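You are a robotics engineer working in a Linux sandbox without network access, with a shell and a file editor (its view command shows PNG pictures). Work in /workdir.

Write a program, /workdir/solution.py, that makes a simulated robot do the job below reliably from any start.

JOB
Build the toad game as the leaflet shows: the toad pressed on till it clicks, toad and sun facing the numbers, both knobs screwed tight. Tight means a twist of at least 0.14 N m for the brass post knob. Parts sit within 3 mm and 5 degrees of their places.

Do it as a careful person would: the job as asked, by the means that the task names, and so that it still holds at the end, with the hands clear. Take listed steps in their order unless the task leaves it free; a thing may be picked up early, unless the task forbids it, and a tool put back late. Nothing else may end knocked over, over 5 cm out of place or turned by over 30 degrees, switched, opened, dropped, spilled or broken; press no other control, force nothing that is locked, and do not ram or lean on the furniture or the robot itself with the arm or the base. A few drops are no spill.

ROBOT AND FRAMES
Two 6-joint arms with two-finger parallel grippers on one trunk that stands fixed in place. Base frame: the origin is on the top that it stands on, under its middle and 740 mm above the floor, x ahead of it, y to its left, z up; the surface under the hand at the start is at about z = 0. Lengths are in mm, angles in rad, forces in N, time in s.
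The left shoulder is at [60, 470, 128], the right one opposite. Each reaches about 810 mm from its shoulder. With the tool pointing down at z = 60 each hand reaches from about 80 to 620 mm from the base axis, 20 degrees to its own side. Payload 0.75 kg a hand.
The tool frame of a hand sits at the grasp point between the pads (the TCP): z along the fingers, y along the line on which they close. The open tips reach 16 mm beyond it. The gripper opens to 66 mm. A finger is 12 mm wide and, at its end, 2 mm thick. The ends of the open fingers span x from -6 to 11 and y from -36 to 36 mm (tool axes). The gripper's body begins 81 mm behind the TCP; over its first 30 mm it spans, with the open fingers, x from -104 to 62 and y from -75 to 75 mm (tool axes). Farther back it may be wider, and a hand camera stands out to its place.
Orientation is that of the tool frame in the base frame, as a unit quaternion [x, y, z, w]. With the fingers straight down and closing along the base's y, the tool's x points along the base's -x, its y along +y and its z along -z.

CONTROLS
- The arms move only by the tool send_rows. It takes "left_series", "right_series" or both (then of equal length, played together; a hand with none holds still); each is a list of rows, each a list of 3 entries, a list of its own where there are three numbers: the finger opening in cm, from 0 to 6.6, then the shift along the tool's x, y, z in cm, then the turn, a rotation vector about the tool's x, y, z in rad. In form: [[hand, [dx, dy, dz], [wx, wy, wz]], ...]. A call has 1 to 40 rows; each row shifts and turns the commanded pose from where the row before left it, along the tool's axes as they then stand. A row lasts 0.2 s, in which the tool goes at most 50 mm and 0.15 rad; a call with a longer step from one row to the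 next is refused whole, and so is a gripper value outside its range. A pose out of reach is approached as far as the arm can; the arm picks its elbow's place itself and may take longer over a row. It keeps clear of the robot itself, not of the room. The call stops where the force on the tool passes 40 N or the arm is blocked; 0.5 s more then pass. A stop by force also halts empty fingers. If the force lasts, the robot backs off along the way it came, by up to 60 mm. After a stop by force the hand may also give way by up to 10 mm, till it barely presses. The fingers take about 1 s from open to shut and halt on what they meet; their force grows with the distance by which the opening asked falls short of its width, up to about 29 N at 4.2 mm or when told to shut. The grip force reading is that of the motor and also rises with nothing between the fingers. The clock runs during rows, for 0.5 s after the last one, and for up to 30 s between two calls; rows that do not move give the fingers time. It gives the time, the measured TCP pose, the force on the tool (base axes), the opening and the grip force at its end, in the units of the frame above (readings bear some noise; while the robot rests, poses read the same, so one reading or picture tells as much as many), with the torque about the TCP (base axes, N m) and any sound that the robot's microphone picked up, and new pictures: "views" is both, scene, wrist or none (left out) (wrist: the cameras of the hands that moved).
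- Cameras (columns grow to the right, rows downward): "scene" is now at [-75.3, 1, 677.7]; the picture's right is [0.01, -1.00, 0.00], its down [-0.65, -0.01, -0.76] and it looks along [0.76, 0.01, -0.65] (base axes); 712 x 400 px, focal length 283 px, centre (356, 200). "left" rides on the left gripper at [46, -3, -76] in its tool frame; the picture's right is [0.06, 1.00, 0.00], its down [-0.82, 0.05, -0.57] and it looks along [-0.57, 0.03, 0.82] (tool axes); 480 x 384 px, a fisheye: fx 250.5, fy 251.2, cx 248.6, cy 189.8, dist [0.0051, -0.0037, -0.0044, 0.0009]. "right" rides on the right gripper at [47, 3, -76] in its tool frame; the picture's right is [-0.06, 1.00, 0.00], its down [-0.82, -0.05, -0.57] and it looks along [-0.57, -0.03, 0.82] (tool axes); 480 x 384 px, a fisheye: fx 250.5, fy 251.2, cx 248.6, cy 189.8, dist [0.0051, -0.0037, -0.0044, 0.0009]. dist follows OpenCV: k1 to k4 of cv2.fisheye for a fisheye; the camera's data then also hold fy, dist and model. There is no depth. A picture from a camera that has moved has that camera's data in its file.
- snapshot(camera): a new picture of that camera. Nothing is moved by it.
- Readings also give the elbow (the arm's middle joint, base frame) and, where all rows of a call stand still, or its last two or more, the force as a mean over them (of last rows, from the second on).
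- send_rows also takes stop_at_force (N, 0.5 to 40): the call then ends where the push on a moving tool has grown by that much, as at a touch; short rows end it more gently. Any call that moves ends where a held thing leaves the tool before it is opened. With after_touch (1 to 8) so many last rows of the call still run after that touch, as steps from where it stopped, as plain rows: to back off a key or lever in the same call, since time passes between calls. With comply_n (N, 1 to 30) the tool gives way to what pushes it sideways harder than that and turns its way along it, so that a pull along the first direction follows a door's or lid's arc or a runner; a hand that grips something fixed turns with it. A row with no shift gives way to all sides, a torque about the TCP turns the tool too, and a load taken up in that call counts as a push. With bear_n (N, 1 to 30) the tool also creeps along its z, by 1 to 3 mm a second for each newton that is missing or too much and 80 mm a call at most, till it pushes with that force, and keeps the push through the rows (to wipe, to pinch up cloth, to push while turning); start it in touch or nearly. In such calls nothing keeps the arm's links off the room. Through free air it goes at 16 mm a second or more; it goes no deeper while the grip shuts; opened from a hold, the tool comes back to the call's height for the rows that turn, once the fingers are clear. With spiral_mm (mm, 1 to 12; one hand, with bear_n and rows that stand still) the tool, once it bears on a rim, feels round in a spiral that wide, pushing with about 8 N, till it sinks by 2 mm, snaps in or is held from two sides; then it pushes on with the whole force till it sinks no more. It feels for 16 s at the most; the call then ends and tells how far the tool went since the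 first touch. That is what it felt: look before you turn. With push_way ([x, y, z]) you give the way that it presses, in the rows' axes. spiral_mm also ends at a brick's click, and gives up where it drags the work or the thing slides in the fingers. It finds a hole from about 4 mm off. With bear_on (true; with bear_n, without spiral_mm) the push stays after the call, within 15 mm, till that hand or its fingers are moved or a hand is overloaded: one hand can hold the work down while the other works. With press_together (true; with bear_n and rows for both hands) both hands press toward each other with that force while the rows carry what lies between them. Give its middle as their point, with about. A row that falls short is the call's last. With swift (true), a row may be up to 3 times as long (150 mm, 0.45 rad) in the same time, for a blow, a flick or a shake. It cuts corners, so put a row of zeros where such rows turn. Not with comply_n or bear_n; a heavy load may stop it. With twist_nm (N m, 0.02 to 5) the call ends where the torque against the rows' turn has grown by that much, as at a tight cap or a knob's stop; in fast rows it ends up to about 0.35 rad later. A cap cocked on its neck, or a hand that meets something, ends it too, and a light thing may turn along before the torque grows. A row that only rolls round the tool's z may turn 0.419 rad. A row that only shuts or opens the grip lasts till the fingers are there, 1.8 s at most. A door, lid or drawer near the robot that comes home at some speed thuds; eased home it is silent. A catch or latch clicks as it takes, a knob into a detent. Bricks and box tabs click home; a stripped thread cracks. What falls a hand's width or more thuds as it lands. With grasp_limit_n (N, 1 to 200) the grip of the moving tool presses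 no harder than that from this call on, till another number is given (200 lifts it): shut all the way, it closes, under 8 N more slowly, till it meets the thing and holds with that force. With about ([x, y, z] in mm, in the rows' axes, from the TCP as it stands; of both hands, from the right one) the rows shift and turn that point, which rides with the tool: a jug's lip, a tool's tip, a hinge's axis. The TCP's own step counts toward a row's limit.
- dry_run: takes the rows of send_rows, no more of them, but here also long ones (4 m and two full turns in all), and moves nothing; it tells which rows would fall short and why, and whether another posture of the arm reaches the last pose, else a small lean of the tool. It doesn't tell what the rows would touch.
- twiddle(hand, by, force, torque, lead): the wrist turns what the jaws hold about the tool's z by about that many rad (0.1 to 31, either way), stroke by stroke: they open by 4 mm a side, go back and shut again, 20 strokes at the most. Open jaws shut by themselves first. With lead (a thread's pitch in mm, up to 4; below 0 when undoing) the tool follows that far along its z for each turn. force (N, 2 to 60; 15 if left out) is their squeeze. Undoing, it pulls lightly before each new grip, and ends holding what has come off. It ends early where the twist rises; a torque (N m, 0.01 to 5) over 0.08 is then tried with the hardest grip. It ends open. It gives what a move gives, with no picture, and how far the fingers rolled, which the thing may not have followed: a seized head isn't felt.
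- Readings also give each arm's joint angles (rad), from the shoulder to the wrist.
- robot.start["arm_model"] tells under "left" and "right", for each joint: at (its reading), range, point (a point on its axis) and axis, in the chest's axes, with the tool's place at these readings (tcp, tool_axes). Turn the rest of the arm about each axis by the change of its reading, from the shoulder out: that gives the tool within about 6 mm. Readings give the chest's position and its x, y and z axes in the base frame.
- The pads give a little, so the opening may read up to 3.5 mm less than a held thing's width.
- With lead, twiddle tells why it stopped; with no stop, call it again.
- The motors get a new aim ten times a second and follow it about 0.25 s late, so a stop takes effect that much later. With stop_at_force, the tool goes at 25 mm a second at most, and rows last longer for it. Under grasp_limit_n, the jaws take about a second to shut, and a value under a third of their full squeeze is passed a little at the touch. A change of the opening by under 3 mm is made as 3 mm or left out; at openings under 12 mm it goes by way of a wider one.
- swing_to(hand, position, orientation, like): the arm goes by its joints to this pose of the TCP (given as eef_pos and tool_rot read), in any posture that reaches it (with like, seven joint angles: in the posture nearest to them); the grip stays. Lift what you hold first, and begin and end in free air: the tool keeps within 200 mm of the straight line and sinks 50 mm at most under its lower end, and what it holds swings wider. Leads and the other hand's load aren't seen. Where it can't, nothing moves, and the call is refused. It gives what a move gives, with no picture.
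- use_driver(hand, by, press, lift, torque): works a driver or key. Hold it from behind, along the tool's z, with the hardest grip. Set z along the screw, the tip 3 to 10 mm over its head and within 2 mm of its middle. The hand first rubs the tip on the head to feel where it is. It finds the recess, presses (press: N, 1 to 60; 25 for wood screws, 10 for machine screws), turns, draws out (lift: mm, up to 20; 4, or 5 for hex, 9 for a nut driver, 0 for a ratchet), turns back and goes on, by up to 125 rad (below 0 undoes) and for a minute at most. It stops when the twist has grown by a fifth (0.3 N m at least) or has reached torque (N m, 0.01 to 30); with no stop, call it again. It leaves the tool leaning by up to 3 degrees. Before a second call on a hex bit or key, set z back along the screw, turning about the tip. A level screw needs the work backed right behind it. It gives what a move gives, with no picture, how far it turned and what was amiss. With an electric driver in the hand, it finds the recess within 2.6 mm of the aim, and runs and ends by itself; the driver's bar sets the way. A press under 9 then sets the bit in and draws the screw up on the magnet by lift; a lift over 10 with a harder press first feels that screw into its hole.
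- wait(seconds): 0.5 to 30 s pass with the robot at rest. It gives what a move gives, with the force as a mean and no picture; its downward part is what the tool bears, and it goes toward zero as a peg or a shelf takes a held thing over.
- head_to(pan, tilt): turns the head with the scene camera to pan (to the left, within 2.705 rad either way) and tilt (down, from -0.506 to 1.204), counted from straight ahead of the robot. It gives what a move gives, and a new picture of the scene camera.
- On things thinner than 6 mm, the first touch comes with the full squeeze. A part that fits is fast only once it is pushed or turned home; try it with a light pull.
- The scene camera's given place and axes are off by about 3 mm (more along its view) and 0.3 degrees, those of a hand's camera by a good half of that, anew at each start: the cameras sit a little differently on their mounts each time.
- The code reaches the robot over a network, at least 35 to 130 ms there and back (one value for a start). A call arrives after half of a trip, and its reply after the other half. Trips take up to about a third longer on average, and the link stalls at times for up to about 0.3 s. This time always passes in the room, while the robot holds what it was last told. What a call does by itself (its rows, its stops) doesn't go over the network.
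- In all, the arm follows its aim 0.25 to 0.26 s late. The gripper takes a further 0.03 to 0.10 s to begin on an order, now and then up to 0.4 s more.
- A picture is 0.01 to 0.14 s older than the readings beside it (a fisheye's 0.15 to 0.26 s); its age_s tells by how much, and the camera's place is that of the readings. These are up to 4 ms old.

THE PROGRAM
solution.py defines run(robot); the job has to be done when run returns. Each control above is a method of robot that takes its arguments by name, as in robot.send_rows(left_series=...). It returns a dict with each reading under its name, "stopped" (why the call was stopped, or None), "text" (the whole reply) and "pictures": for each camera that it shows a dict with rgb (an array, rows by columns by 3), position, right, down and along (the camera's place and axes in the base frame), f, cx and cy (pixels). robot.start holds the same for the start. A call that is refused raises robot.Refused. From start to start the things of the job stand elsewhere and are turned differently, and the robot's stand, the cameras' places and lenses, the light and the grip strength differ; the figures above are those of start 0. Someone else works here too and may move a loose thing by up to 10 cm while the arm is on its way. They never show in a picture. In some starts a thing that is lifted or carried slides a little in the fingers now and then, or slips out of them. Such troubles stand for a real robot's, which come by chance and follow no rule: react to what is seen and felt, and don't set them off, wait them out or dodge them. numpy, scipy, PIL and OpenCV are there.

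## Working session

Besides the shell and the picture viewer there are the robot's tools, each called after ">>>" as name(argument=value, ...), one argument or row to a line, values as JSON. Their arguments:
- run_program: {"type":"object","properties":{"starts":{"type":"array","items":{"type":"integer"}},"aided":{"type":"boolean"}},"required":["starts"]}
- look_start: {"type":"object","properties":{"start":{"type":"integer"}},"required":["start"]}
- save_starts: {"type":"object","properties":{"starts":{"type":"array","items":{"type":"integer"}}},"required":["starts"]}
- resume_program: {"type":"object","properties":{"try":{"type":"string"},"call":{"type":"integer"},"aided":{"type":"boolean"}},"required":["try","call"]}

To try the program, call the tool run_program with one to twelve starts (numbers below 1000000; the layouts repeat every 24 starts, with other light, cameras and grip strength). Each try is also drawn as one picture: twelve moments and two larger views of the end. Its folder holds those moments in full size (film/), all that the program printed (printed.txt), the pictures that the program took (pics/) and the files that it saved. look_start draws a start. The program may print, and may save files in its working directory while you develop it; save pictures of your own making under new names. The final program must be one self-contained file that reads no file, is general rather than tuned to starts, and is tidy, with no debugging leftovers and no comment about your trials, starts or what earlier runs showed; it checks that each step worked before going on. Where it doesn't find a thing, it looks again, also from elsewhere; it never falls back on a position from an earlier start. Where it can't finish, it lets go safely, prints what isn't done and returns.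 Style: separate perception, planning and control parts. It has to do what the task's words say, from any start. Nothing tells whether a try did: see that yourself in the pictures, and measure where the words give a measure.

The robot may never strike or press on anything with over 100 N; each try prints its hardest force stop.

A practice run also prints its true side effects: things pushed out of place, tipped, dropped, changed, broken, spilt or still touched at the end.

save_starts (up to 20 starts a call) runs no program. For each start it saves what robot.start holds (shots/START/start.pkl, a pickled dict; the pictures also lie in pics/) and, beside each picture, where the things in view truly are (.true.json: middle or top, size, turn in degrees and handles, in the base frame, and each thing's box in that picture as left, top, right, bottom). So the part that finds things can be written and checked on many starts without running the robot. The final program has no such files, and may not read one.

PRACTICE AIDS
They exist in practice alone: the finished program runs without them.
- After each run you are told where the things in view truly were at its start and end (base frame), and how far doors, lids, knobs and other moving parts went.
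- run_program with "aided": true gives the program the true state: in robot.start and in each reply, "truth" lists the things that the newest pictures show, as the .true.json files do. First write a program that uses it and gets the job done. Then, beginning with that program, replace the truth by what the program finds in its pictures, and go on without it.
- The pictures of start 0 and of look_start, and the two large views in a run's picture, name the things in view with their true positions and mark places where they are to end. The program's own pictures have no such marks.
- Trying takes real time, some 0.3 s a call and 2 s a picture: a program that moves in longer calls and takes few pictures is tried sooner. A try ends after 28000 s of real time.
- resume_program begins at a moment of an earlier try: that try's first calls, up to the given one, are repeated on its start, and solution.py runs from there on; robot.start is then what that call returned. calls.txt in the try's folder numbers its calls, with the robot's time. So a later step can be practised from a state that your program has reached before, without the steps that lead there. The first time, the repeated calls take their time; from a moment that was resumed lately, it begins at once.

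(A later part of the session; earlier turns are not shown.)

```bash
cd /workdir; cat src/d_scene.py
```

```text
# How far a fit may move a thing: mm along and degrees about its own axes.
FLAT = ((30, 30, 0.02), (0.01, 0.01, 15))
SETTLED = ((2.5, 2.5, 0.02), (0.01, 0.01, 1.5))
STEADY = ((1.2, 1.2, 0.02), (0.01, 0.01, 0.45))
SEATED = ((0.5, 0.5, 0.15), (0.15, 0.15, 0.25))
THREADED = ((0.15, 0.15, 1.5), 0.02)
RESTING, LEANING, FAST = (4.0, 5.0), (2.5, 2.0), (0.02, 0.02)
FURNITURE = ("cabinet", "board tray", "deck tray")
SMALL = ("toad", "wheel", "bridge", "knob")
# Ranges of x and y: the table, and where each small thing is looked for first.
TABLE = np.array([(120.0, 760.0), (-600.0, 600.0)])
HAUNTS = {"bridge": ((500, 740), (130, 520)), **dict.fromkeys(("toad", "wheel", "knob"), ((420, 720), (-550, -110)))}


@functools.cache
def lies_of(kind, fallen):
    """The poses in which a thing may lie on a spot: upright, or in any way."""
    shape = SHAPES[kind]
    stances = turns(EX, 15, -90, 90) if kind in RACKS else np.eye(4) if kind == "deck" else shape.stances()
    stances = stances if fallen or kind == "bridge" else np.eye(4)
    yaws = np.eye(4) if kind == "knob" and not fallen else turns(EZ, 10 if kind in SMALL else 5)
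    return combos(slide(EZ, (0, DECK_REST_Z - TRAY_Z) if kind == "deck" else 0), shape.laid(combos(yaws, stances)))


class Grip:
    """What carries a held thing: the pads of a hand, between which it may slide and turn a little; a board only in their plane."""

    def __init__(self, arm):
        self.arm, self.link, self.width = arm, Link(shift(*PAD)), arm.opening
        self.play = ((2.5, 0.5, 2.5), (1.2, 4.0, 1.2))

    def square_up(self, thing):
        """Lays a board that is pinched by its faces flat against the pads."""
        T = shift(*-PAD) @ thing.in_hand
        if thing.kind in RACKS and abs(T[1, 1]) > 0.9:
            T = pose(rotation(np.cross(T[:3, 1] * np.sign(T[1, 1]), EY))) @ T
            self.link.set(shift(*PAD))
            thing.link.set(moved(T, -T[1, 3] * EY))
            self.play = ((2.5, 0.8, 2.5), (0.3, 4.0, 0.3))

    def renew(self):
        """From now on the thing may sit otherwise in the fingers than earlier views show it."""
        self.link = copy.copy(self.link)

    @property
    def chain(self):
        return self.arm.chain + [self.link]

    @property
    def free(self):
        return {self.link: self.play, **self.arm.free}


class Thing:
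    """A thing of the job; its link leads from what carries it: the base, another thing or a grip."""

    def __init__(self, kind, T=np.eye(4), carrier=None):
        self.kind, self.shape = kind, SHAPES[kind]
        self.link, self.carrier, self.failed_grasps = Link(T), carrier, []
        self.looseness = STEADY if kind == "cabinet" else SETTLED

    @property
    def chain(self):
        return ([] if self.carrier is None else self.carrier.chain) + [self.link]

    @property
    def T(self):
        return chain_pose(self.chain)

    @property
    def middle(self):
        return apply(self.T, self.shape.centre)

    @property
    def free(self):
        return {self.link: self.looseness, **({} if self.carrier is None else self.carrier.free)}

    @property
    def held(self):
        return isinstance(self.carrier, Grip)

    @property
    def in_hand(self):
        """The pose of a held thing in the tool's frame."""
        return self.carrier.link.T @ self.link.T

    def as_now(self):
        """The thing as a picture shows it: if it is held, a twin that stays behind when the arm moves on."""
        if not self.held:
            return self
        twin = copy.copy(self)
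        twin.carrier = copy.copy(self.carrier)
        twin.carrier.arm = copy.copy(self.carrier.arm)
        return twin

    def put(self, T):
        self.link.set(inv(chain_pose(self.chain[:-1])) @ T)

    def pass_to(self, carrier, looseness):
        T, self.carrier, self.looseness = self.T, carrier, looseness
        self.put(T)

    def pin(self, spot):
        """Takes the thing as built in on a spot."""
        self.carrier, self.looseness = spot.base, SEATED
        self.put(spot.T)
        self.link.pinned = True


class Spot:
    """A pose for a thing, which goes along with the thing that it is on."""

    def __init__(self, base, T):
        self.base, self.place = base, T if base is None else inv(base.T) @ T

    @property
    def T(self):
        return self.place if self.base is None else self.base.T @ self.place

    def tool(self, thing, height, aside=np.zeros(3)):
        """The tool's pose that has a held thing at a height over this pose."""
        return self.T @ shift(*aside + height * EZ) @ inv(thing.in_hand)

    def misses(self, thing):
        """Where a thing's marks are, counted from where they should be."""
        marks = thing.shape.marks
        return min((apply(inv(self.T) @ thing.T @ S, marks) - marks for S in thing.shape.symmetries), key=norm)

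    def seats(self, thing):
        """Whether a thing sits here; the toad and a knob do so before they are made fast."""
        return bool(np.all(np.abs(self.misses(thing)) < {"knob": (6, 6, 12), "toad": (3.5, 3.5, 4.5)}.get(thing.kind, (3.5, 3.5, 3))))


def grid_poses(xs, ys, step):
    return combos(slide(EX, span(*xs, step)), slide(EY, span(*ys, step)))


class Scene:
    """What is known of the things on the table."""

    def __init__(self):
        self.things = []

    def all(self, *kinds):
        return [thing for thing in self.things if thing.kind in kinds]

    def one(self, kind):
        return self.all(kind)[0]

    def forget(self, thing):
        """Takes a thing as lost; its pose stays that at which it was last."""
        thing.pass_to(None, RESTING)
        self.things = [other for other in self.things if other is not thing]

    def balance(self, view):
        """Takes the colour of the bare table as the picture's white, if enough of it shows."""
        points = grid_poses((100, 690), (-560, 560), 16)[:, :3, 3] + 0.5 * EZ
        colours = lookup(view.picture.rgb, view.pixels(points[view.in_sight(points)])).astype(float) + 2
        red, blue = np.log(colours[:, 0] / colours[:, 1]), np.log(colours[:, 2] / colours[:, 1])
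        colours = colours[(np.abs(red - 0.11) < 0.14) & (np.abs(blue + 0.22) < 0.14) & (colours[:, 1] > 80)]
        if len(colours) >= 25:
            view.picture.white = np.median(colours / colours[:, 1:2], axis=0) * np.percentile(colours[:, 1], 60)

    @staticmethod
    def evidence(views, thing):
        """How well the views bear out a thing's pose: the shares of its edges and of its colours."""
        matches = [EdgeMatch(view, thing) for view in views]
        for match in matches:
            match.seek(2)
        shares, areas = np.transpose([view.colour_share(thing) for view in views])
        plain = thing.kind in ("leaflet", "board tray", "deck tray")
        return support(matches), 1.0 if plain else shares @ areas / (areas.sum() + 5)

    def locate(self, thing, views, poses, looseness=FLAT, keep=4, least_shown=0.0, **options):
        """Puts a thing at the best of many poses (base frame) at which enough of it shows; returns the evidence for it."""
        for view in views:
            view.items = view.others(thing) + [thing.as_now()]
        trials = []
        for T in best_poses(views, thing, poses, keep, **options):
            thing.put(T)
            fit([(view, thing) for view in views], {thing.link: looseness}, COARSE_FIT[1:])
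            thing.link.accept(looseness)
            shown = not least_shown or any(view.share_shown(thing) > least_shown for view in views)
            trials.append((self.evidence(views, thing) if shown else (0, 0), thing.link.home))
        evidence, T = max(trials, key=lambda trial: trial[0][0] + 0.6 * trial[0][1])
        thing.link.set(T)
        return evidence

    def find_in_hand(self, thing, views):
        """Finds a thing that may have slid or turned in the fingers: a little, by much, or also out of their plane."""
        start = thing.link.T
        trials = [(self.evidence(views, thing)[0] + 0.08, start)]
        for mm, deg, step, twist in ((12, 30, 3, 0), (30, 90, 3, 0), (9, 30, 6, 42))[:2 + (thing.kind in SMALL)]:
            spins = turns(EZ, 7 * deg / 30, -deg, deg) if thing.kind == "toad" and not twist else np.eye(4)
            slides = combos(slide(EX, span(-mm, mm, 3)), slide(EZ, span(-mm, mm, 3)), turns(EY, step, -deg, deg),
                            turns(EX, 7, -twist, twist), turns(EZ, 14, -twist, twist))
            edges, _ = self.locate(thing, views, combos(chain_pose(thing.carrier.chain), slides, start, spins), (1.5, 2.0))
            trials.append((edges, thing.link.T))
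            if max(trial[0] for trial in trials) > 0.66:
                break
        best = max(trials, key=lambda trial: trial[0])[1]
        thing.link.set(best)
        if best is not start:
            thing.carrier.square_up(thing)

    def find_near(self, thing, view):
        """Finds a large thing again that may have been moved: a little, or else by much; returns whether it was found."""
        start = thing.T
        for mm, deg, step in ((30, 15, 6), (130, 70, 8)):
            if self.locate(thing, [view], combos(start, grid_poses((-mm, mm), (-mm, mm), step), turns(EZ, step / 2, -deg, deg)))[0] > 0.55:
                return True
        thing.put(start)
        return False

    def ground(self, points):
        """The height of the flat surface that lies on top at each point, and the thing that it belongs to."""
        heights, owners = np.zeros(len(points)), np.full(len(points), None)
        for thing in self.all(*FURNITURE, "deck"):
            local, slab = apply(inv(thing.T), points), thing.shape.solids[0].corners
            top = thing.T[2, 3] + slab[:, 2].max()
            over = np.all(np.abs(local[:, :2]) < slab[:, :2].max(0), axis=1) & (heights < top) & (not thing.held)
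            heights[over], owners[over] = top, thing
        return heights, owners

    def spots(self, xs, ys, step):
        """Points of the ground within a rectangle on which nothing known stands, and the leaflet does not lie."""
        points = grid_poses(xs, ys, step)[:, :3, 3]
        points[:, 2] = self.ground(points)[0]
        for thing in self.things:
            height, room = (0, 18) if thing.kind == "leaflet" else (9, 2)
            points = points[thing.shape.depth(apply(inv(thing.T), points + height * EZ)) > room]
        return points

    def perches(self, thing):
        """Poses off the ground in which a lost thing may be: about where it was last, or in or on its places."""
        step, centre = next(step for step in STEPS if step.kind == thing.kind), thing.shape.centre
        seeds = np.vstack([thing.T[None], combos(self.one(step.base).T, step.places, slide(EZ, span(0, step.lips[0], 4)))])
        return combos(grid_poses((-12, 12), (-12, 12), 6), seeds, shift(*centre), turns(EX, 8, -24, 24), turns(EY, 6, -18, 18),
                      turns(EZ, 6, -12, 12), shift(*-centre))

    def search(self, thing, views, spots, fallen):
        """Looks for a thing at many spots, in each way that it may lie; if it is found, it joins the scene."""
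        colour = collections.Counter(thing.shape.skin_colour).most_common(1)[0][0]
        middles, hints, last = spots + min(thing.shape.centre[2], 12) * EZ, np.zeros(len(spots)), thing.T
        for view in views:
            near = cv2.dilate(view.picture.colour_map(colour), np.ones((25, 25) if thing.kind == "bridge" else (7, 7), np.uint8))
            hints += lookup(near, view.pixels(middles)) * view.in_sight(middles)
        lies = lies_of(thing.kind, fallen)
        spots = spots[np.argsort(-hints)[:min(np.sum(hints > 0.4), 600000 // len(lies))]]
        searches = [(combos([pose(position=spot) for spot in spots], lies), dict(keep=20, cell=60))][:len(spots)]
        trials = []
        for poses, options in searches + ([(self.perches(thing), dict(keep=8))] if fallen else []):
            edges, colours = self.locate(thing, views, poses, RESTING, least_shown=0.45, **options)
            trials += [(edges + 0.6 * colours, thing.T)] if edges > 0.62 and colours > 0.45 else []
        thing.put(max(trials, key=lambda trial: trial[0])[1] if trials else last)
        if trials:
            self.set_down(thing)
            self.things.append(thing)
        for view in views:
            view.items = view.others(thing) + ([thing] if trials else [])
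        return bool(trials)

    def set_down(self, thing):
        """Lets a thing rest on what lies under it: quite flat, if it nearly is."""
        thing.put(min(thing.T @ thing.shape.symmetries, key=tilt_of))
        heights, owners = self.ground(thing.middle[None])
        level = tilt_of(thing.T) < 3 * DEG and abs(thing.T[2, 3] - heights[0]) < 2.5
        if level:
            thing.put(flat(*thing.T[:2, 3], yaw_of(thing.T), heights[0]))
        thing.pass_to(owners[0], SETTLED if level else LEANING)

    def find_large_things(self, view):
        """Finds the cabinet, the deck, the trays and the leaflet in a view of the whole table."""
        def find(kind, *factors):
            thing = Thing(kind)
            edges, colours = self.locate(thing, [view], combos(*factors), keep=6)
            if edges < 0.55 or colours < 0.35:
                raise Trouble(f"the {kind} was not found")
            self.things.append(thing)
            return thing

        self.things = []
        find("cabinet", grid_poses((380, 640), (-160, 160), 9), turns(EZ, 5))
        deck = find("deck", grid_poses((360, 600), (-450, -150), 8), turns(EZ, 5), shift(z=DECK_REST_Z))
        tray = find("deck tray", deck.T, grid_poses((-12, 12), (-68, -32), 4), turns(EZ, 2, -6, 6), shift(z=-DECK_REST_Z))
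        deck.pass_to(tray, SETTLED)
        find("leaflet", grid_poses((130, 260), (-220, 220), 7), turns(EZ, 3, 60, 120))
        tray = find("full board tray", grid_poses((420, 600), (180, 440), 7), turns(EZ, 4, 40, 140))
        tray.kind, tray.shape = "board tray", SHAPES["board tray"]
        boards = [Thing(kind, shift(0, y, TRAY_Z), tray) for kind, ys in RACKS.items() for y in ys]
        self.things += boards
        view.items += boards

    @staticmethod
    def orient(view, landmark, link, reach_deg):
        """Turns a link of the view's camera, which may be off by some degrees, till a landmark fits."""
        camera, start, trials = view.T, link.T, []
        pan, roll = span(-reach_deg, reach_deg, 0.6) * DEG, span(-reach_deg, reach_deg, 1.5) * DEG
        poses = combos(camera, turn(EX, pan), turn(EY, pan), turn(EZ, roll), inv(camera) @ landmark.T)
        before = chain_pose(view.chain[:view.chain.index(link)])
        for T in best_poses([view], landmark, poses, keep=4, blur=2.2):
            link.T = inv(before) @ landmark.T @ inv(T) @ before @ start
            trials.append((support(fit([(view, landmark)], {link: (15, reach_deg)}, COARSE_FIT)), link.T))
            link.T = start
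        quality, link.T = max(trials, key=lambda trial: trial[0])
        return quality

    def align(self, view, link):
        """Shifts a link of the view's camera, which may be off by a centimetre, till the thing that shows most fits, with all on it."""
        groups, extents = collections.defaultdict(list), collections.Counter()
        for _, thing in self.sightings([view]):
            if not thing.held:
                groups[thing.chain[0]].append((view, thing))
                extents[thing.chain[0]] += view.edges(thing)[1].sum()
        if max(extents.values(), default=0) < 600:
            return
        offsets, trials = [*7 * np.eye(3), *-7 * np.eye(3), *itertools.product((4.5, -4.5), repeat=3)], []
        for link.T in [link.T, np.eye(4), *(shift(*offset) for offset in offsets)]:
            trials.append((support(fit(groups[max(extents, key=extents.get)], view.free, COARSE_FIT)) + 0.04 * (not trials), link.T))
            if trials[-1][0] > 0.83:
                break
        link.T = max(trials, key=lambda trial: trial[0])[1]

    def sightings(self, views, reach=520):
        """The pairs of a view and a thing that lies near enough before its camera."""
        pairs = []
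        for view in views:
            for thing in (item for item in view.items if isinstance(item, Thing) and item.kind != "leaflet"):
                local = apply(inv(view.T), thing.middle)
                near = view.picture.lens is None or norm(local) < min(reach, 12 * thing.shape.radius)
                if near and local[2] > -thing.shape.radius:
                    pairs.append((view, thing))
        return pairs

    def refine(self, views, spreads=FINE_FIT, loose=()):
        """Fits the cameras and the things in sight to the views; `loose` frees more links, or frees them more."""
        sightings, free = self.sightings(views), {}
        for owner in [*views, *(thing for _, thing in sightings)]:
            free.update(owner.free)
        matches = fit(sightings, {**free, **dict(loose)}, spreads)
        for _, thing in sightings:
            for link, looseness in thing.free.items():
                link.accept(looseness)
        return matches
```

```bash
cd /workdir; sed -n '60,149p' src/e_kinematics.py; cat src/f_planner.py
```

```text
        """The free space round each ball, told up to FAR; the table is taken to be at a height."""
        points, radii = centres.reshape(-1, 3), np.broadcast_to(radii, centres.shape[:-1]).ravel()
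        gaps = np.minimum(points[:, 2] - table - radii, self.FAR)
        for back, shape, box_backs in self.groups:
            local = apply(back, points)
            outside = np.maximum(np.maximum(shape.low - local, local - shape.high), 0)
            near = np.flatnonzero(np.linalg.norm(outside, axis=1) - radii < gaps)
            if len(near):
                beyond = np.abs(apply(box_backs, local[near])) - shape.box_halves[:, None]
                distance = np.linalg.norm(np.maximum(beyond, 0), axis=2) + np.minimum(beyond.max(2), 0)
                gaps[near] = np.minimum(gaps[near], distance.min(0) - radii[near])
        if self.balls is not None:
            gaps = np.minimum(gaps, (cdist(points, self.balls[:, :3]) - self.balls[:, 3]).min(1) - radii)
        return gaps.reshape(centres.shape[:-1])

    def floor(self, points):
        """The height of the highest surface over or under each point."""
        heights = np.zeros(len(points))
        for back, shape, _ in self.groups:
            tops, down = apply(back, np.c_[points[:, :2], np.full(len(points), 400.0)]), -back[None, :3, 2]
            for solid in shape.solids:
                near = np.flatnonzero(np.linalg.norm(np.cross(tops - solid.centre, down), axis=1) < solid.radius)
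                enter, leave = solid.crossing(tops[near], down)
                local, met = tops[near] + enter[:, None] * down, enter < leave
                for x, y, radius, _, _ in shape.holes:
                    met &= np.hypot(local[:, 0] - x, local[:, 1] - y) > radius
                heights[near[met]] = np.maximum(heights[near[met]], 400 - enter[met])
        return heights

    def clearance(self, figure, qs):
        """The least free space round the figure in each posture; -inf for one that is nan or has the wrist over the shoulder."""
        qs = np.atleast_2d(qs)
        least = np.full(len(qs), -np.inf)
        valid = np.flatnonzero(np.isfinite(qs).all(1) & (Linkage.outreach(qs) > 70))
        for k in range(0, len(valid), 64):
            batch = valid[k:k + 64]
            least[batch] = self.gaps(figure.centres(qs[batch]), figure.radii).min(1)
        return least


def joint_distance(a, b):
    """About how far the arm's farthest point travels between two postures."""
    return np.linalg.norm((a - b) * JOINT_WEIGHT, axis=-1)


def joint_line(a, b, spacing=10.0):
    return np.linspace(a, b, math.ceil(joint_distance(a, b) / spacing) + 2)


def plan_path(figure, obstacles, start, goal, margin=16.0, rounds=400):
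    """Postures from start to goal between which straight joint moves are free; None if none are found.

    The margin fades in from what the two ends have themselves.
    """
    at_start, at_goal = np.minimum(obstacles.clearance(figure, np.array([start, goal])) - 1.0, margin)

    def free(a, b):
        line = joint_line(a, b)
        needed = np.minimum(margin, np.minimum(at_start + 0.12 * joint_distance(line, start), at_goal + 0.12 * joint_distance(line, goal)))
        return all(np.all(obstacles.clearance(figure, line[k::step]) >= needed[k::step]) for k, step in ((2, 4), (0, 4), (1, 2)))

    def raised(q):
        postures = figure.linkage.joints(np.array([moved(figure.linkage.tool(q), h * EZ) for h in (40, 80, 130)]))
        return [p for p in (*postures, q - (0, 0.12, 0, 0, 0, 0), q - (0, 0.3, 0, 0, 0, 0)) if np.isfinite(p).all()]

    if free(start, goal):
        return [start, goal]
    random = np.random.default_rng(0)
    trees = [[[start]], [[goal]]]
    seeds = [q for pair in itertools.zip_longest(raised(start), raised(goal)) for q in pair if q is not None]
    for k in range(rounds):
        spread = np.array([0.3, 0.25, 0.3, 0.4, 0.3, 0.5]) * (1 + k / 100)
        sample = start + random.random() * (goal - start) + spread * random.normal(size=6) - (0, 0.25, 0, 0, 0, 0)
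        sample = seeds[k] if k < len(seeds) else np.clip(sample, JOINT_LOW, JOINT_HIGH)
        if obstacles.clearance(figure, sample)[0] < min(margin, max(at_start, at_goal)):
            continue
        branches = []
        for tree in trees:
            nearest = sorted(tree, key=lambda branch: joint_distance(branch[-1], sample))[:2]
            branches.append(next((branch + [sample] for branch in nearest if free(branch[-1], sample)), None))
            tree += [branches[-1]] if branches[-1] else []
        if all(branches):
            path, k = branches[0] + branches[1][-2::-1], 0
            while k < len(path) - 2:
                if free(path[k], path[k + 2]):
                    del path[k + 1]
                else:
                    k += 1
            return path
    return None
def edge_information(view, item):
    """What a view would tell of an item's pose: 6 x 6, for shifts and for turns times its radius."""
    index, extent = view.edges(item)
    shape = item.shape
    sight = shape.point[index] - apply(inv(item.T), view.T[:3, 3])
    across = unit(np.cross(shape.direction[index], sight))
    rows = np.c_[across, np.cross(shape.point[index] - shape.centre, across) / shape.radius]
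    rows *= view.picture.focal[0] / np.linalg.norm(sight, axis=1)[:, None]
    return rows.T @ (rows * extent[:, None]) / 10


POST_OPENING, POST_RISE, BACK_OFF, LIFT = 44.0, 55.0, 50.0, 25.0
# How far a hand that holds a thing otherwise than planned may seem to reach into what it sets it on.
GRAZE = 2.5


def glide(A, B, swing=None, spacing=12.0):
    """Upright poses from A to B; the yaw changes by `swing`, or else the short way."""
    swing = wrap(yaw_of(B) - yaw_of(A)) if swing is None else swing
    count = math.ceil(max(norm(B[:2, 3] - A[:2, 3]), 170 * abs(swing)) / spacing) + 1
    poses = turn(EZ, yaw_of(A) + np.linspace(0, swing, count))
    poses[:, :2, 3] = np.linspace(A[:2, 3], B[:2, 3], count)
    return poses


def leading(flags):
    """How many of the flags along the last axis are true before the first false one."""
    return np.cumprod(flags, axis=-1).sum(-1)


class Planner:
    """Chooses postures, paths and grasps for the arms among the things of the scene."""
    GAZE, PULL_COST = 17 * DEG, 3.0

    def __init__(self, scene, arms):
        self.scene, self.arms, self.random = scene, arms, np.random.default_rng(0)

    def other(self, arm):
        return self.arms[arm is self.arms[0]]

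    def obstacles(self, arm=None, without=(), later=()):
        """What stands on the table; with an arm, also the other arm and its load, now and in later postures."""
        placed = [(thing.shape, thing.T) for thing in self.scene.things if not thing.held and thing not in without]
        if arm is None:
            return Obstacles(placed)
        other = self.other(arm)
        figure = other.figure(without)
        return Obstacles(placed, np.vstack([np.c_[figure.centres(q), figure.radii] for q in (other.posture, *later)]))

    def path(self, arm, goal):
        figure, obstacles = arm.figure(), self.obstacles(arm)
        return plan_path(figure, obstacles, arm.posture, goal) if obstacles.clearance(figure, goal)[0] > -2 else None

    def elbow_room(self, arm, poses):
        """The least free space between the arms when one has its tool at some poses."""
        other, postures = self.other(arm), np.array([arm.posture_for(T) for T in poses])
        mine, theirs = arm.figure(), other.figure()
        return min(np.min(cdist(centres, theirs.centres(other.posture)) - theirs.radii - mine.radii[:, None]) for centres in mine.centres(postures))

    def rise(self, arm):
        """By how much a hand has to go straight up for what it holds to be clear."""
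        heights, obstacles = span(LIFT, 85, 5), self.obstacles()
        load = apply(arm.load.T, shape_balls(arm.load.shape)[:, :3])
        gaps = obstacles.gaps(load + heights[:, None, None] * EZ, 0.0).min(1)
        return heights[np.argmax(np.minimum(gaps, 7))]

    def roll_room(self, arm, thing, opening):
        """How far a hand that is round a thing can turn back, and on, about its own axis."""
        angles = arm.linkage.signs[5] * np.outer((-1, 1), span(0.1, 5.6, 0.1)).ravel()
        postures = arm.posture_for(moved(arm.T, 12 * EZ)) + np.outer(angles, np.eye(6)[5])
        free = self.obstacles(arm, [thing]).clearance(Figure(arm.linkage, opening), postures) > 6
        return 0.1 * np.maximum(leading((free & (np.sign(angles) * postures[:, 5] < 2.65)).reshape(2, -1)), 1)

    def has_room(self, arm, T):
        """Whether an arm gets to a pose without touching anything but with its load."""
        posture = arm.posture_for(T)
        within = np.all((posture > JOINT_LOW - 0.05) & (posture < JOINT_HIGH + 0.05))
        return within and self.obstacles().clearance(Figure(arm.linkage, arm.opening), posture)[0] > -2 * GRAZE

    def gazes(self, arm, target, distances, lowest_deg, later=()):
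        """Postures, clear of everything, in which the hand's camera has a point in the open part of its picture."""
        cameras = combos(pose(position=target), turns(EZ, 24), turns(EY, 13, 90 + lowest_deg, 180), turns(EZ, 30),
                         slide(-EZ, distances), turn(EX, -self.GAZE))
        postures = arm.linkage.joints(cameras @ inv(arm.mount.T))
        postures = postures[np.isfinite(postures).all(1) & (np.abs(postures[:, 3]) < 1.5)]
        postures = postures[self.random.permutation(len(postures))[:500]]
        return postures[self.obstacles(arm, later=later).clearance(arm.figure(), postures) > 22]

    def viewpoint(self, arm, things, distances, lowest_deg, unlike=(), known=0.0, tries=30):
        """The posture from which the arm's camera tells most of some things, with a bonus for differing from others."""
        postures = self.gazes(arm, np.mean([thing.middle for thing in things], axis=0), distances, lowest_deg)
        if not len(postures):
            return None
        costs = joint_distance(postures, arm.posture) / 500
        if len(unlike):
            costs = -np.min([np.linalg.norm(postures - q, axis=1) for q in unlike], axis=0) * 3
        order = np.argsort(costs[:4 * tries])[:tries]
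        items = self.scene.things + self.other(arm).items()

        def gain(posture):
            view = View(arm.picture, [Link(arm.linkage.tool(posture)), arm.mount], items, arm.blind())
            return np.mean([np.linalg.slogdet(np.eye(6) + known + edge_information(view, thing))[1] for thing in things]) / 2

        return postures[max(order, key=lambda k: gain(postures[k]) - costs[k])]

    def watch_post(self, arm, thing, target, views, later=()):
        """The posture, on another side of a point than earlier views, from which the arm's camera adds most to them about a thing."""
        near = 85 + thing.shape.radius * 0.7
        choices = (self.gazes(arm, target, near + np.add(extra, (0, 30, 70)), 15, later) for extra in (0, 90, 180))
        postures = next((choice for choice in choices if len(choice) > 3), None)
        if postures is None:
            return None
        sides = unit(apply(arm.linkage.tool(postures), [arm.mount.T[:3, 3]])[:, 0] - target)
        likeness = np.max([sides @ unit(view.T[:3, 3] - target) for view in views], axis=0)
        postures = postures[likeness <= max(math.cos(30 * DEG), np.sort(likeness)[:8].max())]
        postures = postures[np.argsort(joint_distance(postures[:150], arm.posture))[:50]]
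        known = sum(edge_information(view, thing) for view in views)
        items = self.scene.things + self.other(arm).items()

        def gain(posture):
            view = View(arm.picture, [Link(arm.linkage.tool(posture)), arm.mount], items, arm.blind())
            blur = np.trace(np.linalg.inv(np.eye(6) + known + edge_information(view, thing)))
            return -math.log(blur) - joint_distance(posture, arm.posture) / 700

        return max(postures, key=gain)

    def outlook(self, arm, points):
        """The posture from which the arm's camera sees most of many points of the ground."""
        postures = self.gazes(arm, points.mean(0), (210, 260, 310), 50)[:24]
        items = self.scene.things + self.other(arm).items()

        def seen(posture):
            view = View(arm.picture, [Link(arm.linkage.tool(posture)), arm.mount], items, arm.blind())
            return np.mean(view.shows_well(points)) - joint_distance(posture, arm.posture) / 8000

        return max(postures, key=seen, default=None)

    def press_post(self, toad):
        """The arm, and the tool's pose on the toad, with which the fingertips best press on its back."""
        tools = pinches(shift(z=44), (90, 270), (-30, -20, 20, 30)) @ shift(z=-7)
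        tools, obstacles, options = tools[tools[:, 1, 2] < 0], self.obstacles(without=[toad]), []
        for arm in self.arms:
            postures = arm.linkage.joints(np.array([toad.T @ shift(z=height) @ tools for height in (0, 35)]))
            usable = np.isfinite(postures).all(axis=(0, 2)) & (obstacles.clearance(Figure(arm.linkage, 24), postures[0]) > 4)
            costs = strain(postures).max(0) + joint_distance(postures[0], arm.posture) / 200
            options += [(cost, arm, tool) for cost, tool in zip(costs[usable], tools[usable])]
        if not options:
            raise Trouble("no hand gets at the toad's back")
        return min(options, key=lambda option: option[0])[1:]

    def free_spot(self, arm):
        """A near spot of the bare table, with room all round, on which an arm can set its load down."""
        shape, obstacles = arm.load.shape, self.obstacles(arm)
        laid = shape.laid(pose(arm.load.T[:3, :3])[None])[0]
        poses = combos(grid_poses(*TABLE, 25), flat(0, 0, yaw_of(laid)) if tilt_of(laid) < 10 * DEG else laid)
        postures = arm.linkage.joints(moved(poses, 12 * EZ) @ inv(arm.load.in_hand))
        room = obstacles.gaps(apply(poses, shape_balls(shape)[:, :3]), 0.0, table=-np.inf).min(1)
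        merits = room + 5 * np.minimum(obstacles.clearance(arm.figure(), postures), 11) - joint_distance(postures, arm.posture) / 100 - strain(postures)
        return Spot(None, poses[np.argmax(np.nan_to_num(merits, nan=-np.inf))])

    def work_site(self):
        """Where the arms reach all of the cabinet: between the trays, its back to the robot, as near as there is room."""
        y = np.mean([tray.T[1, 3] for tray in self.scene.all("board tray", "deck tray")])
        poses = np.array([flat(x, y, math.pi / 2) for x in span(430, 470, 5)])
        return poses[np.argmax(np.r_[self.crowding(poses[:-1]) <= 12, True])]

    def crowding(self, poses):
        """For poses of the cabinet: how far it would push into the trays, and three times that for other things."""
        worst = np.zeros(len(poses))
        for thing in self.scene.things:
            if thing.kind != "cabinet" and thing.carrier is None:
                tray = thing.kind in FURNITURE
                points = apply(thing.T, shape_balls(thing.shape)[:, :3] if thing.kind in SMALL else thing.shape.point[::3])
                points = points[(points[:, 2] < STUD_Z) & (np.abs(points[:, 1] - poses[0, 1, 3]) < 300)]
                if len(points):
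                    inside = np.min(SHAPES["cabinet"].high[:2] - np.abs(apply(inv(poses), points)[..., :2]), axis=2).max(1)
                    worst += np.maximum(inside + 2, 0) if tray else 3 * np.maximum(inside + 8, 0)
        return worst

    def cabinet_tracks(self, goal):
        """Tracks along which the cabinet may slide to a goal: to a spot with room, round there, and on; by their cost."""
        start, options = self.scene.one("cabinet").T, []
        short = wrap(yaw_of(goal) - yaw_of(start))
        swings = (short, short - math.copysign(2 * math.pi, short))[:1 + (abs(short) > 140 * DEG)]
        for swing, spot in itertools.product(swings, [start, goal, *grid_poses((0, 120), (-45, 45), 15) @ goal]):
            first, last = (flat(*spot[:2, 3], yaw_of(T)) for T in (start, goal))
            track = np.vstack([glide(start, first), glide(first, last, swing)[1:], glide(last, goal)[1:]])
            options.append((self.crowding(track[::2]).max() + 0.25 * len(track) + 0.03 * spot[0, 3], track))
        return sorted(options, key=lambda option: option[0])

    def post_grips(self, track):
        """Grips on two posts, one for each arm, with which the cabinet can go farthest along a track; and how far."""
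        cabinet, choices = self.scene.one("cabinet"), []
        grips = pinches([shift(*post, POST_Z - 20) for post in POSTS], (0, 90, 180, 270), (0, 20, -20, 35, -35))
        carried = [thing for thing in self.scene.things if cabinet.link in thing.chain]
        others, own = self.obstacles(without=carried), Obstacles([(thing.shape, track[0] @ inv(cabinet.T) @ thing.T) for thing in carried])
        for arm in self.arms:
            figure, tools = Figure(arm.linkage, POST_OPENING), track[None] @ grips[:, None]
            postures, above = (arm.linkage.joints(moved(tools, height * EZ)) for height in (0, POST_RISE))
            steady = np.abs(np.diff(postures, axis=1, prepend=postures[:, :1])).max(2) < 0.35
            steady[:, 0] &= np.minimum(own.clearance(figure, postures[:, 0]), own.clearance(figure, above[:, 0])) > 3
            counts = leading(steady & np.isfinite(above).all(2))
            counts = [leading(others.clearance(figure, q[:count]) > 6) for q, count in zip(postures, counts)]
            choices.append([(count, grip, figure.centres(q[:count]), figure.radii) for count, grip, q in zip(counts, grips, postures) if count > 1])
        best, most = (0, None), 0
        pairs = sorted(itertools.product(*choices), key=lambda pair: -min(pair[0][0], pair[1][0]))
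        for (count_a, grip_a, balls_a, radii), (count_b, grip_b, balls_b, _) in pairs:
            lean = 0.5 * (grip_a[2, 2] + grip_b[2, 2] + 2) / (1 - math.cos(20 * DEG))
            if min(count_a, count_b) - lean > most and norm(grip_a[:2, 3] - grip_b[:2, 3]) > 100:
                count = leading([np.min(cdist(a, b) - radii - radii[:, None]) > 12 for a, b in zip(balls_a, balls_b)])
                if count - lean > most:
                    best, most = (count, (grip_a, grip_b)), count - lean
        return best

    def pulls_along(self, track):
        """The pulls, each a stretch and its grips, that take the cabinet along a track; None if it would get stuck."""
        count, grips = self.post_grips(track)
        if count == len(track):
            return [(track, grips)]
        later = self.pulls_along(track[count - 1:]) if count > 3 else None
        return later and [(track[:count], grips), *later]

    def next_pull(self, goal):
        """The first pull on the cabinet's best way to a goal."""
        best, least = None, math.inf
        for cost, track in self.cabinet_tracks(goal):
            if cost + self.PULL_COST * (best is not None and len(best) - 1) > least:
                break
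            pulls = self.pulls_along(track)
            if pulls and cost + self.PULL_COST * len(pulls) < least:
                best, least = pulls, cost + self.PULL_COST * len(pulls)
        if best is None:
            raise Trouble("there is no way to slide the cabinet to its place")
        return best[0]
```

```bash
cd /workdir; cat src/g_routes.py
```

```text
Grasp = collections.namedtuple("Grasp", "pose width gape cost")
Hold = collections.namedtuple("Hold", "arm grasp cost")
Route = collections.namedtuple("Route", "cost hold way target taker", defaults=[None])


def pinches(places, yaws_deg, tilts_deg):
    """Tool poses that pinch from above at places: the line of closing is y turned by a yaw, and the hand leans about it."""
    return combos(places, turn(EZ, np.multiply(yaws_deg, DEG)), turn(EY, math.pi + np.multiply(tilts_deg, DEG)), shift(*-PAD))


def board_pinches(shape):
    """Pinches on a board's faces, along its upper and lower edge, and across it for when it lies flat."""
    yaws = (0, 180)[:3 - len(shape.symmetries)]
    reach = shape.high[0] - 17
    for x in np.linspace(-reach, reach, 9):
        top = 200 - shape.hit(np.array([x, 0, 200.0]), -EZ[None])[0]
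        yield pinches(shift(x, 0, top - 12), yaws, span(-75, 75, 15)), 6.0, 20.0, abs(x) / 80
        yield pinches(shift(x, 0, 12), yaws, span(90, 270, 30)), 6.0, 20.0, abs(x) / 80 + 1
        if top < 56 and abs(x) < 1 or top < 41:
            for face in SIGNS:
                lying = shift(x, 4.5 * face, top / 2) @ turn(EX, -face * math.pi / 2)
                yield pinches(lying, yaws, (0, 20, -20)), top, 16.0, abs(x) / 40 + 2


def part_pinches(kind):
    """Families of pinches on a thing: poses, width, spare opening, cost."""
    if kind == "deck":
        for z, cost in ((17.2, 0), (19, 1.5)):
            yield pinches(shift(0, 30, z), (0, 180), span(-30, 30, 7.5)), 14.0, 18.0, cost
    elif kind == "toad":
        for z, cost in ((11.5, 0), (14, 0.3)):
            for skew in (0, 12, -12, 24, -24):
                yield pinches(shift(z=z), (90 + skew, 270 + skew), span(-40, 40, 10)), 45.2, 20.0, cost + abs(skew) / 8
        for place, width, cost in (((0, 7, 22.5), 45.6, 4), ((0, -15, 47), 31.2, 8)):
            yield pinches(shift(*place), (90, 270), span(-60, 60, 15)), width, 18.0, cost
    elif kind == "wheel":
        for z, roll, cost in ((11, 0, 0), (13, 0, 0.5), (15, 0, 1.5), (14, 12, 2.5), (14, -12, 2.5)):
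            yield pinches(shift(z=z) @ turn(EX, roll * DEG), 0, span(-40, 40, 10)), 21.6, 18.0, cost
        yield pinches(shift(z=WHEEL_HUB_Z) @ turn(EX, math.pi / 4) @ shift(z=11), (0, 180), span(-20, 20, 10)), 2.8, 13.0, 2
        yield pinches(combos(shift(26, 0, WHEEL_HUB_Z), turns(EX, 15, -45, 30), shift(z=2)), (0, 180), span(-60, 60, 20)), 4.4, 10.0, 5
    elif kind == "knob":
        for z, spare, cost in ((9.5, 16, 0), (11.5, 16, 0.5), (13.5, 9, 3), (15, 9, 6)):
            yield pinches(shift(z=z), 0, span(-50, 50, 10)) @ shift(PAD[0]), 25.4, spare, cost
        yield pinches(shift(z=5), 0, span(60, 300, 30)), 25.4, 16.0, 2
        yield pinches(shift(z=9.3) @ turn(EX, math.pi / 2), (0, 180), (0, 30, -30)), 18.7, 16.0, 3
    elif kind == "bridge":
        yield pinches(shift(z=33), 0, span(-50, 50, 10)), 11.8, 18.0, 0
        for roll in (15, -15, 28, -28, 40, -40):
            yield pinches(shift(z=33) @ turn(EX, roll * DEG), 0, span(-30, 30, 15)), 12.0, 18.0, (roll / 15) ** 2
        for side, back in itertools.product(SIGNS, (2.5, 5.5)):
            foot = shift(26 * side, 0, 6.4)
            yield combos(foot, turns(EY, 20), pinches(shift(z=back), 0, 0)), 14.7, 16.0, 1.5 + back / 5
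            yield combos(foot, turns(EZ, 45, -45, 45), turns(EX, 15, -150, 150), pinches(shift(z=back), 90, 0)), 14.7, 14.0, 1.5 + back / 5
    else:
        yield from board_pinches(SHAPES[kind])


@functools.cache
def grasps_of(kind):
    """The ways to take a thing, but for its symmetries, in which the open hand gets to it untouched."""
    grasps, shape = [], SHAPES[kind]
    for poses, width, spare, cost in part_pinches(kind):
        gape = min(width + spare, OPEN)
        balls = np.vstack([BODY_BALLS, finger_balls(width + (8 if kind == "toad" else 3))])
        for T in poses:
            if min(np.min(shape.depth(apply(T @ shift(z=-back), balls[:, :3])) - balls[:, 3]) for back in (0, 10, 20)) > -0.5:
                grasps.append(Grasp(T, width, gape, cost))
    return grasps


def strain(postures):
    """How awkward postures are: near the joints' ends, or stretched out."""
    room = np.minimum(postures - JOINT_LOW, JOINT_HIGH - postures)
    return np.sum(np.exp(-room / 0.12), axis=-1) + 3 * np.exp(-room[..., 2] / 0.25)


def awkwardness(kind, grasp):
    """How ill a grasp suits the fitting of an upright thing."""
    lever, lean = norm(apply(grasp.pose, PAD)[:2]), math.acos(np.clip(-grasp.pose[2, 2], -1, 1))
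    if kind == "knob":
        return 0.0 if lean < 7 * DEG and norm(apply(grasp.pose, PAD * EZ)[:2]) < 3 else math.inf
    return lever / 12 * (kind != "deck") + (lean / (25 * DEG)) ** 2


def hindrance(kind, grasp):
    """How ill a grasp suits a further leg; it is worst if a small thing cannot be set down with it."""
    tips = finger_balls(grasp.gape)
    grounded = np.min(apply(grasp.pose, tips[:, :3])[:, 2] - tips[:, 3]) < 0.6 or grasp.pose[2, 2] > -0.4
    return 4 * (1 + grasp.pose[2, 2]) + 12 * (grounded and kind in SMALL)


class Router:
    """Finds the cheapest way of a thing to its goal: in one hand, by way of a resting place, or from hand to hand."""
    REST_COST, HANDOVER_COST, DETOUR_COST = 7.0, 7.0, 14.0

    def __init__(self, planner, thing, goal, depth):
        self.planner, self.thing, self.goal, self.depth = planner, thing, goal, depth
        self.arms, self.obstacles = planner.arms, planner.obstacles(without=[thing])
        self.grasps = list(grasps_of(thing.kind))
        if thing.held:
            width = thing.carrier.width
            self.grasps.append(Grasp(inv(thing.in_hand), width, min(width + 14, OPEN), 0.0))
        self.poses = np.array([grasp.pose for grasp in self.grasps])
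        self.symmetries = np.array(thing.shape.symmetries)
        self.takes = np.array([grasp.cost for grasp in self.grasps], float)
        for failed in thing.failed_grasps:
            unlike = np.linalg.norm((self.symmetries[:, None] @ self.poses - failed) * (20, 20, 20, 1), axis=(2, 3)).min(0)
            self.takes += 5 * np.exp(-(unlike / 8) ** 2)
        self.retakes = np.where(np.arange(len(self.grasps)) < len(grasps_of(thing.kind)), self.takes, np.inf)

    def holds(self, T, rise, checked=True):
        """For the thing at a pose, by arm and grasp: what it costs to be there, and which symmetry does best."""
        tools = combos(T, self.symmetries, self.poses)
        gapes = np.tile([grasp.gape for grasp in self.grasps], len(self.symmetries))
        margins = np.tile(np.where(self.retakes < np.inf, 1.0, -GRAZE), len(self.symmetries))
        costs = np.full((2, len(tools)), np.inf)
        down = np.flatnonzero(tools[:, 2, 2] < -0.4)
        stages = np.array([tools[down], tools[down] @ shift(z=-BACK_OFF), moved(tools[down], rise * EZ)])
        for arm, cost in zip(self.arms, costs):
            postures = arm.linkage.joints(stages)
            sound = np.abs(postures - postures[0]).max(axis=(0, 2)) < 0.8
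            cost[down[sound]] = strain(postures[:, sound]).max(0) + 2 * (1 + tools[down[sound], 2, 2])
            for gape in set(gapes[down[sound]]) if checked else ():
                figure, mine = Figure(arm.linkage, gape), sound & (gapes[down] == gape)
                gaps = self.obstacles.gaps(figure.centres(postures[0, mine]), figure.radii)
                tips = figure.radii < 2.6
                gap = np.minimum(gaps[:, tips].min(1) + 0.5, gaps[:, ~tips].min(1))
                free = gap > margins[down[mine]]
                gap[free] = np.minimum(gap[free], self.obstacles.clearance(figure, postures[1, mine][free]) - 2)
                cost[down[mine]] += np.where(gap > margins[down[mine]], 5 * np.exp(-gap.clip(0) / 2.5), np.inf)
        costs = costs.reshape(2, len(self.symmetries), -1)
        return costs.min(1), costs.argmin(1)

    def hold(self, a, g, symmetry=0, cost=0.0):
        grasp = self.grasps[g]
        return Hold(self.arms[a], grasp._replace(pose=self.symmetries[symmetry] @ grasp.pose), cost)

    def rests(self):
        """Upright poses on flat ground with room all round."""
        shape, xs, ys, cell, poses = self.thing.shape, (290, 660), (-400, 400), 2.5, []
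        if self.thing.kind not in SMALL:
            return []
        grid = grid_poses(xs, ys, cell)[:, :3, 3]
        grid[:, 2] = self.planner.scene.ground(grid)[0]
        heights = self.obstacles.floor(grid).reshape(len(span(*xs, cell)), -1)
        level = (ndimage.morphological_gradient(heights, 2) < 1) & (np.abs(heights - grid[:, 2].reshape(heights.shape)) < 1)
        distances = cell * ndimage.distance_transform_edt(np.pad(level, 1))[1:-1, 1:-1]
        for yaw in np.eye(4)[None] if self.thing.kind == "knob" else turns(EZ, 45, 0, 359 / min(len(shape.symmetries), 2)):
            outline = np.unique(np.round(apply(yaw, shape_balls(shape)[:, :3])[:, :2] / cell).astype(int), axis=0)
            room = np.min([np.roll(distances, -offset, (0, 1)) for offset in outline], axis=0).ravel()
            spots = grid[room > 4][np.argsort((np.abs(grid[:, 1]) + grid[:, 0] - 4 * np.minimum(room, 14))[room > 4])]
            while len(spots):
                poses.append(moved(yaw, spots[0]))
                spots = spots[np.linalg.norm(spots - spots[0], axis=1) > 10 + 0.12 * abs(spots[0, 1]) + 24 * (spots[0, 2] < 30)]
        return poses

    def by_rest(self, starts, ends):
        """By arm and grasp: the cost of going on by way of a resting place, and that place."""
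        def onward(T, checked):
            costs, symmetries = self.holds(T, LIFT, checked)
            return costs + self.REST_COST + np.min(costs + self.retakes + ends), symmetries

        best, places = np.full(ends.shape, np.inf), np.zeros((*ends.shape, 4, 4))
        hopes = [(np.min(starts + onward(T, False)[0]), T) for T in self.rests()]
        for hope, T in sorted(hopes, key=lambda pair: pair[0])[:60]:
            if hope >= np.min(starts + best):
                break
            costs, symmetries = onward(T, True)
            better = costs < best
            best[better], places[better] = costs[better], T @ self.symmetries[symmetries[better]]
        return best, places

    def apart(self, giver, taker):
        """Whether two hands can hold the thing together, and each can back off."""
        def balls(grasp):
            hand = np.vstack([BODY_BALLS, finger_balls(grasp.gape), finger_balls(grasp.width)])
            return apply(grasp.pose, hand[:, :3]), hand[:, 3], grasp.pose[:3, 2]

        (a, radii, way_a), (b, _, way_b) = balls(giver), balls(taker)
        needed = (radii + np.minimum(radii, 7))[:, None] + radii + np.minimum(radii, 7)
        return all(np.all(cdist(a - back_a * way_a, b - back_b * way_b) > needed) for back_a, back_b in ((0, 0), (25, 0), (0, 25)))

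    def meeting(self, giver, taker):
        """The cost and the pose at which the thing best passes from one hold to the other."""
        spins = np.array([pose(R) for R in Rotation.random(500, random_state=0).as_matrix()])
        spots = [shift(x, y, z) for x in (390, 470) for y in (-90, 0, 90) for z in (200, 270)]
        poses = combos(spots, np.vstack([turns(EZ, 10), spins]), shift(*-self.thing.shape.centre))
        costs, postures, figures = np.zeros(len(poses)), [], []
        for hold in (giver, taker):
            tools = poses @ hold.grasp.pose
            q = hold.arm.linkage.joints(np.array([tools, tools @ shift(z=-BACK_OFF)]))
            sound = np.abs(q[0] - q[1]).max(1) < 0.6
            costs += np.where(sound, strain(q).max(0) + 1.5 * (1 + tools[:, 2, 2]) + 0.4 * np.abs(q[0, :, 3]), np.inf)
            postures.append(q)
            figures.append(Figure(hold.arm.linkage, hold.grasp.gape, self.thing.shape, inv(hold.grasp.pose)))
        costs += poses[:, 2, 3] / 200
        for k in np.argsort(costs)[:40]:
            if costs[k] < np.inf and all(self.obstacles.clearance(figure, q[:, k]).min() > 25 for figure, q in zip(figures, postures)):
                a, b = (figure.centres(q[0, k])[:len(UPPER_BALLS) + len(FOREARM_BALLS)] for figure, q in zip(figures, postures))
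                if cdist(a, b).min() > 110:
                    return costs[k] / 2, poses[k]
        return np.inf, None

    def by_handover(self, starts, symmetries, ends):
        pairs = [(starts[a, i] + ends[1 - a, j], a, i, j) for a in (0, 1)
                 for i in np.flatnonzero(starts[a] < np.inf) for j in np.flatnonzero(ends[1 - a] < np.inf)]
        best, tried = Route(np.inf, None, None, None), 0
        for cost, a, i, j in sorted(pairs)[:6000]:
            if cost + self.HANDOVER_COST + 2 > best.cost or tried > 30:
                break
            giver = self.hold(a, i, symmetries[a, i])
            for taker in (self.hold(1 - a, j, k) for k in range(0, len(self.symmetries), len(self.symmetries) // 9 + 1)):
                if self.apart(giver.grasp, taker.grasp):
                    tried += 1
                    extra, T = self.meeting(giver, taker)
                    if cost + self.HANDOVER_COST + extra < best.cost:
                        best = Route(cost + self.HANDOVER_COST + extra, giver, "hand over", T, taker)
        return best

    def route(self, last_way=None):
        """The hold to begin with and what to do with it next: fit the thing, rest it or hand it over."""
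        thing = self.thing
        if thing.held:
            starts, symmetries = np.full((2, len(self.grasps)), np.inf), np.zeros((2, len(self.grasps)), int)
            starts[self.arms.index(thing.carrier.arm), -1] = 0
        else:
            starts, symmetries = self.holds(thing.T, LIFT)
            starts += self.takes
        ends, turned = self.holds(self.goal, self.depth + 15)
        ends += [awkwardness(thing.kind, grasp) for grasp in self.grasps]

        def cheapest(way, costs, targets):
            a, g = np.unravel_index(np.argmin(starts + costs), costs.shape)
            return Route(starts[a, g] + costs[a, g], self.hold(a, g, symmetries[a, g]), way, targets[a, g])

        routes = [cheapest("fit", ends, self.goal @ self.symmetries[turned])]
        if routes[0].cost > starts.min() + ends.min() + self.REST_COST:
            onward = self.DETOUR_COST + np.array([hindrance(thing.kind, grasp) for grasp in self.grasps])
            detours = np.minimum(ends, onward + np.minimum(ends.min(1, keepdims=True), self.DETOUR_COST))
            routes.append(cheapest("rest", *self.by_rest(starts, detours)))
            again = np.minimum(ends, detours + 2 * self.DETOUR_COST * (last_way == "hand over"))
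            routes.append(self.by_handover(starts, symmetries, again + self.retakes))
        best = min(routes, key=lambda route: route.cost)
        if best.cost == np.inf:
            raise Trouble(f"there is no way to bring the {thing.kind} to its place")
        return best

    def cost(self):
        try:
            return self.route().cost
        except Trouble:
            return math.inf
```

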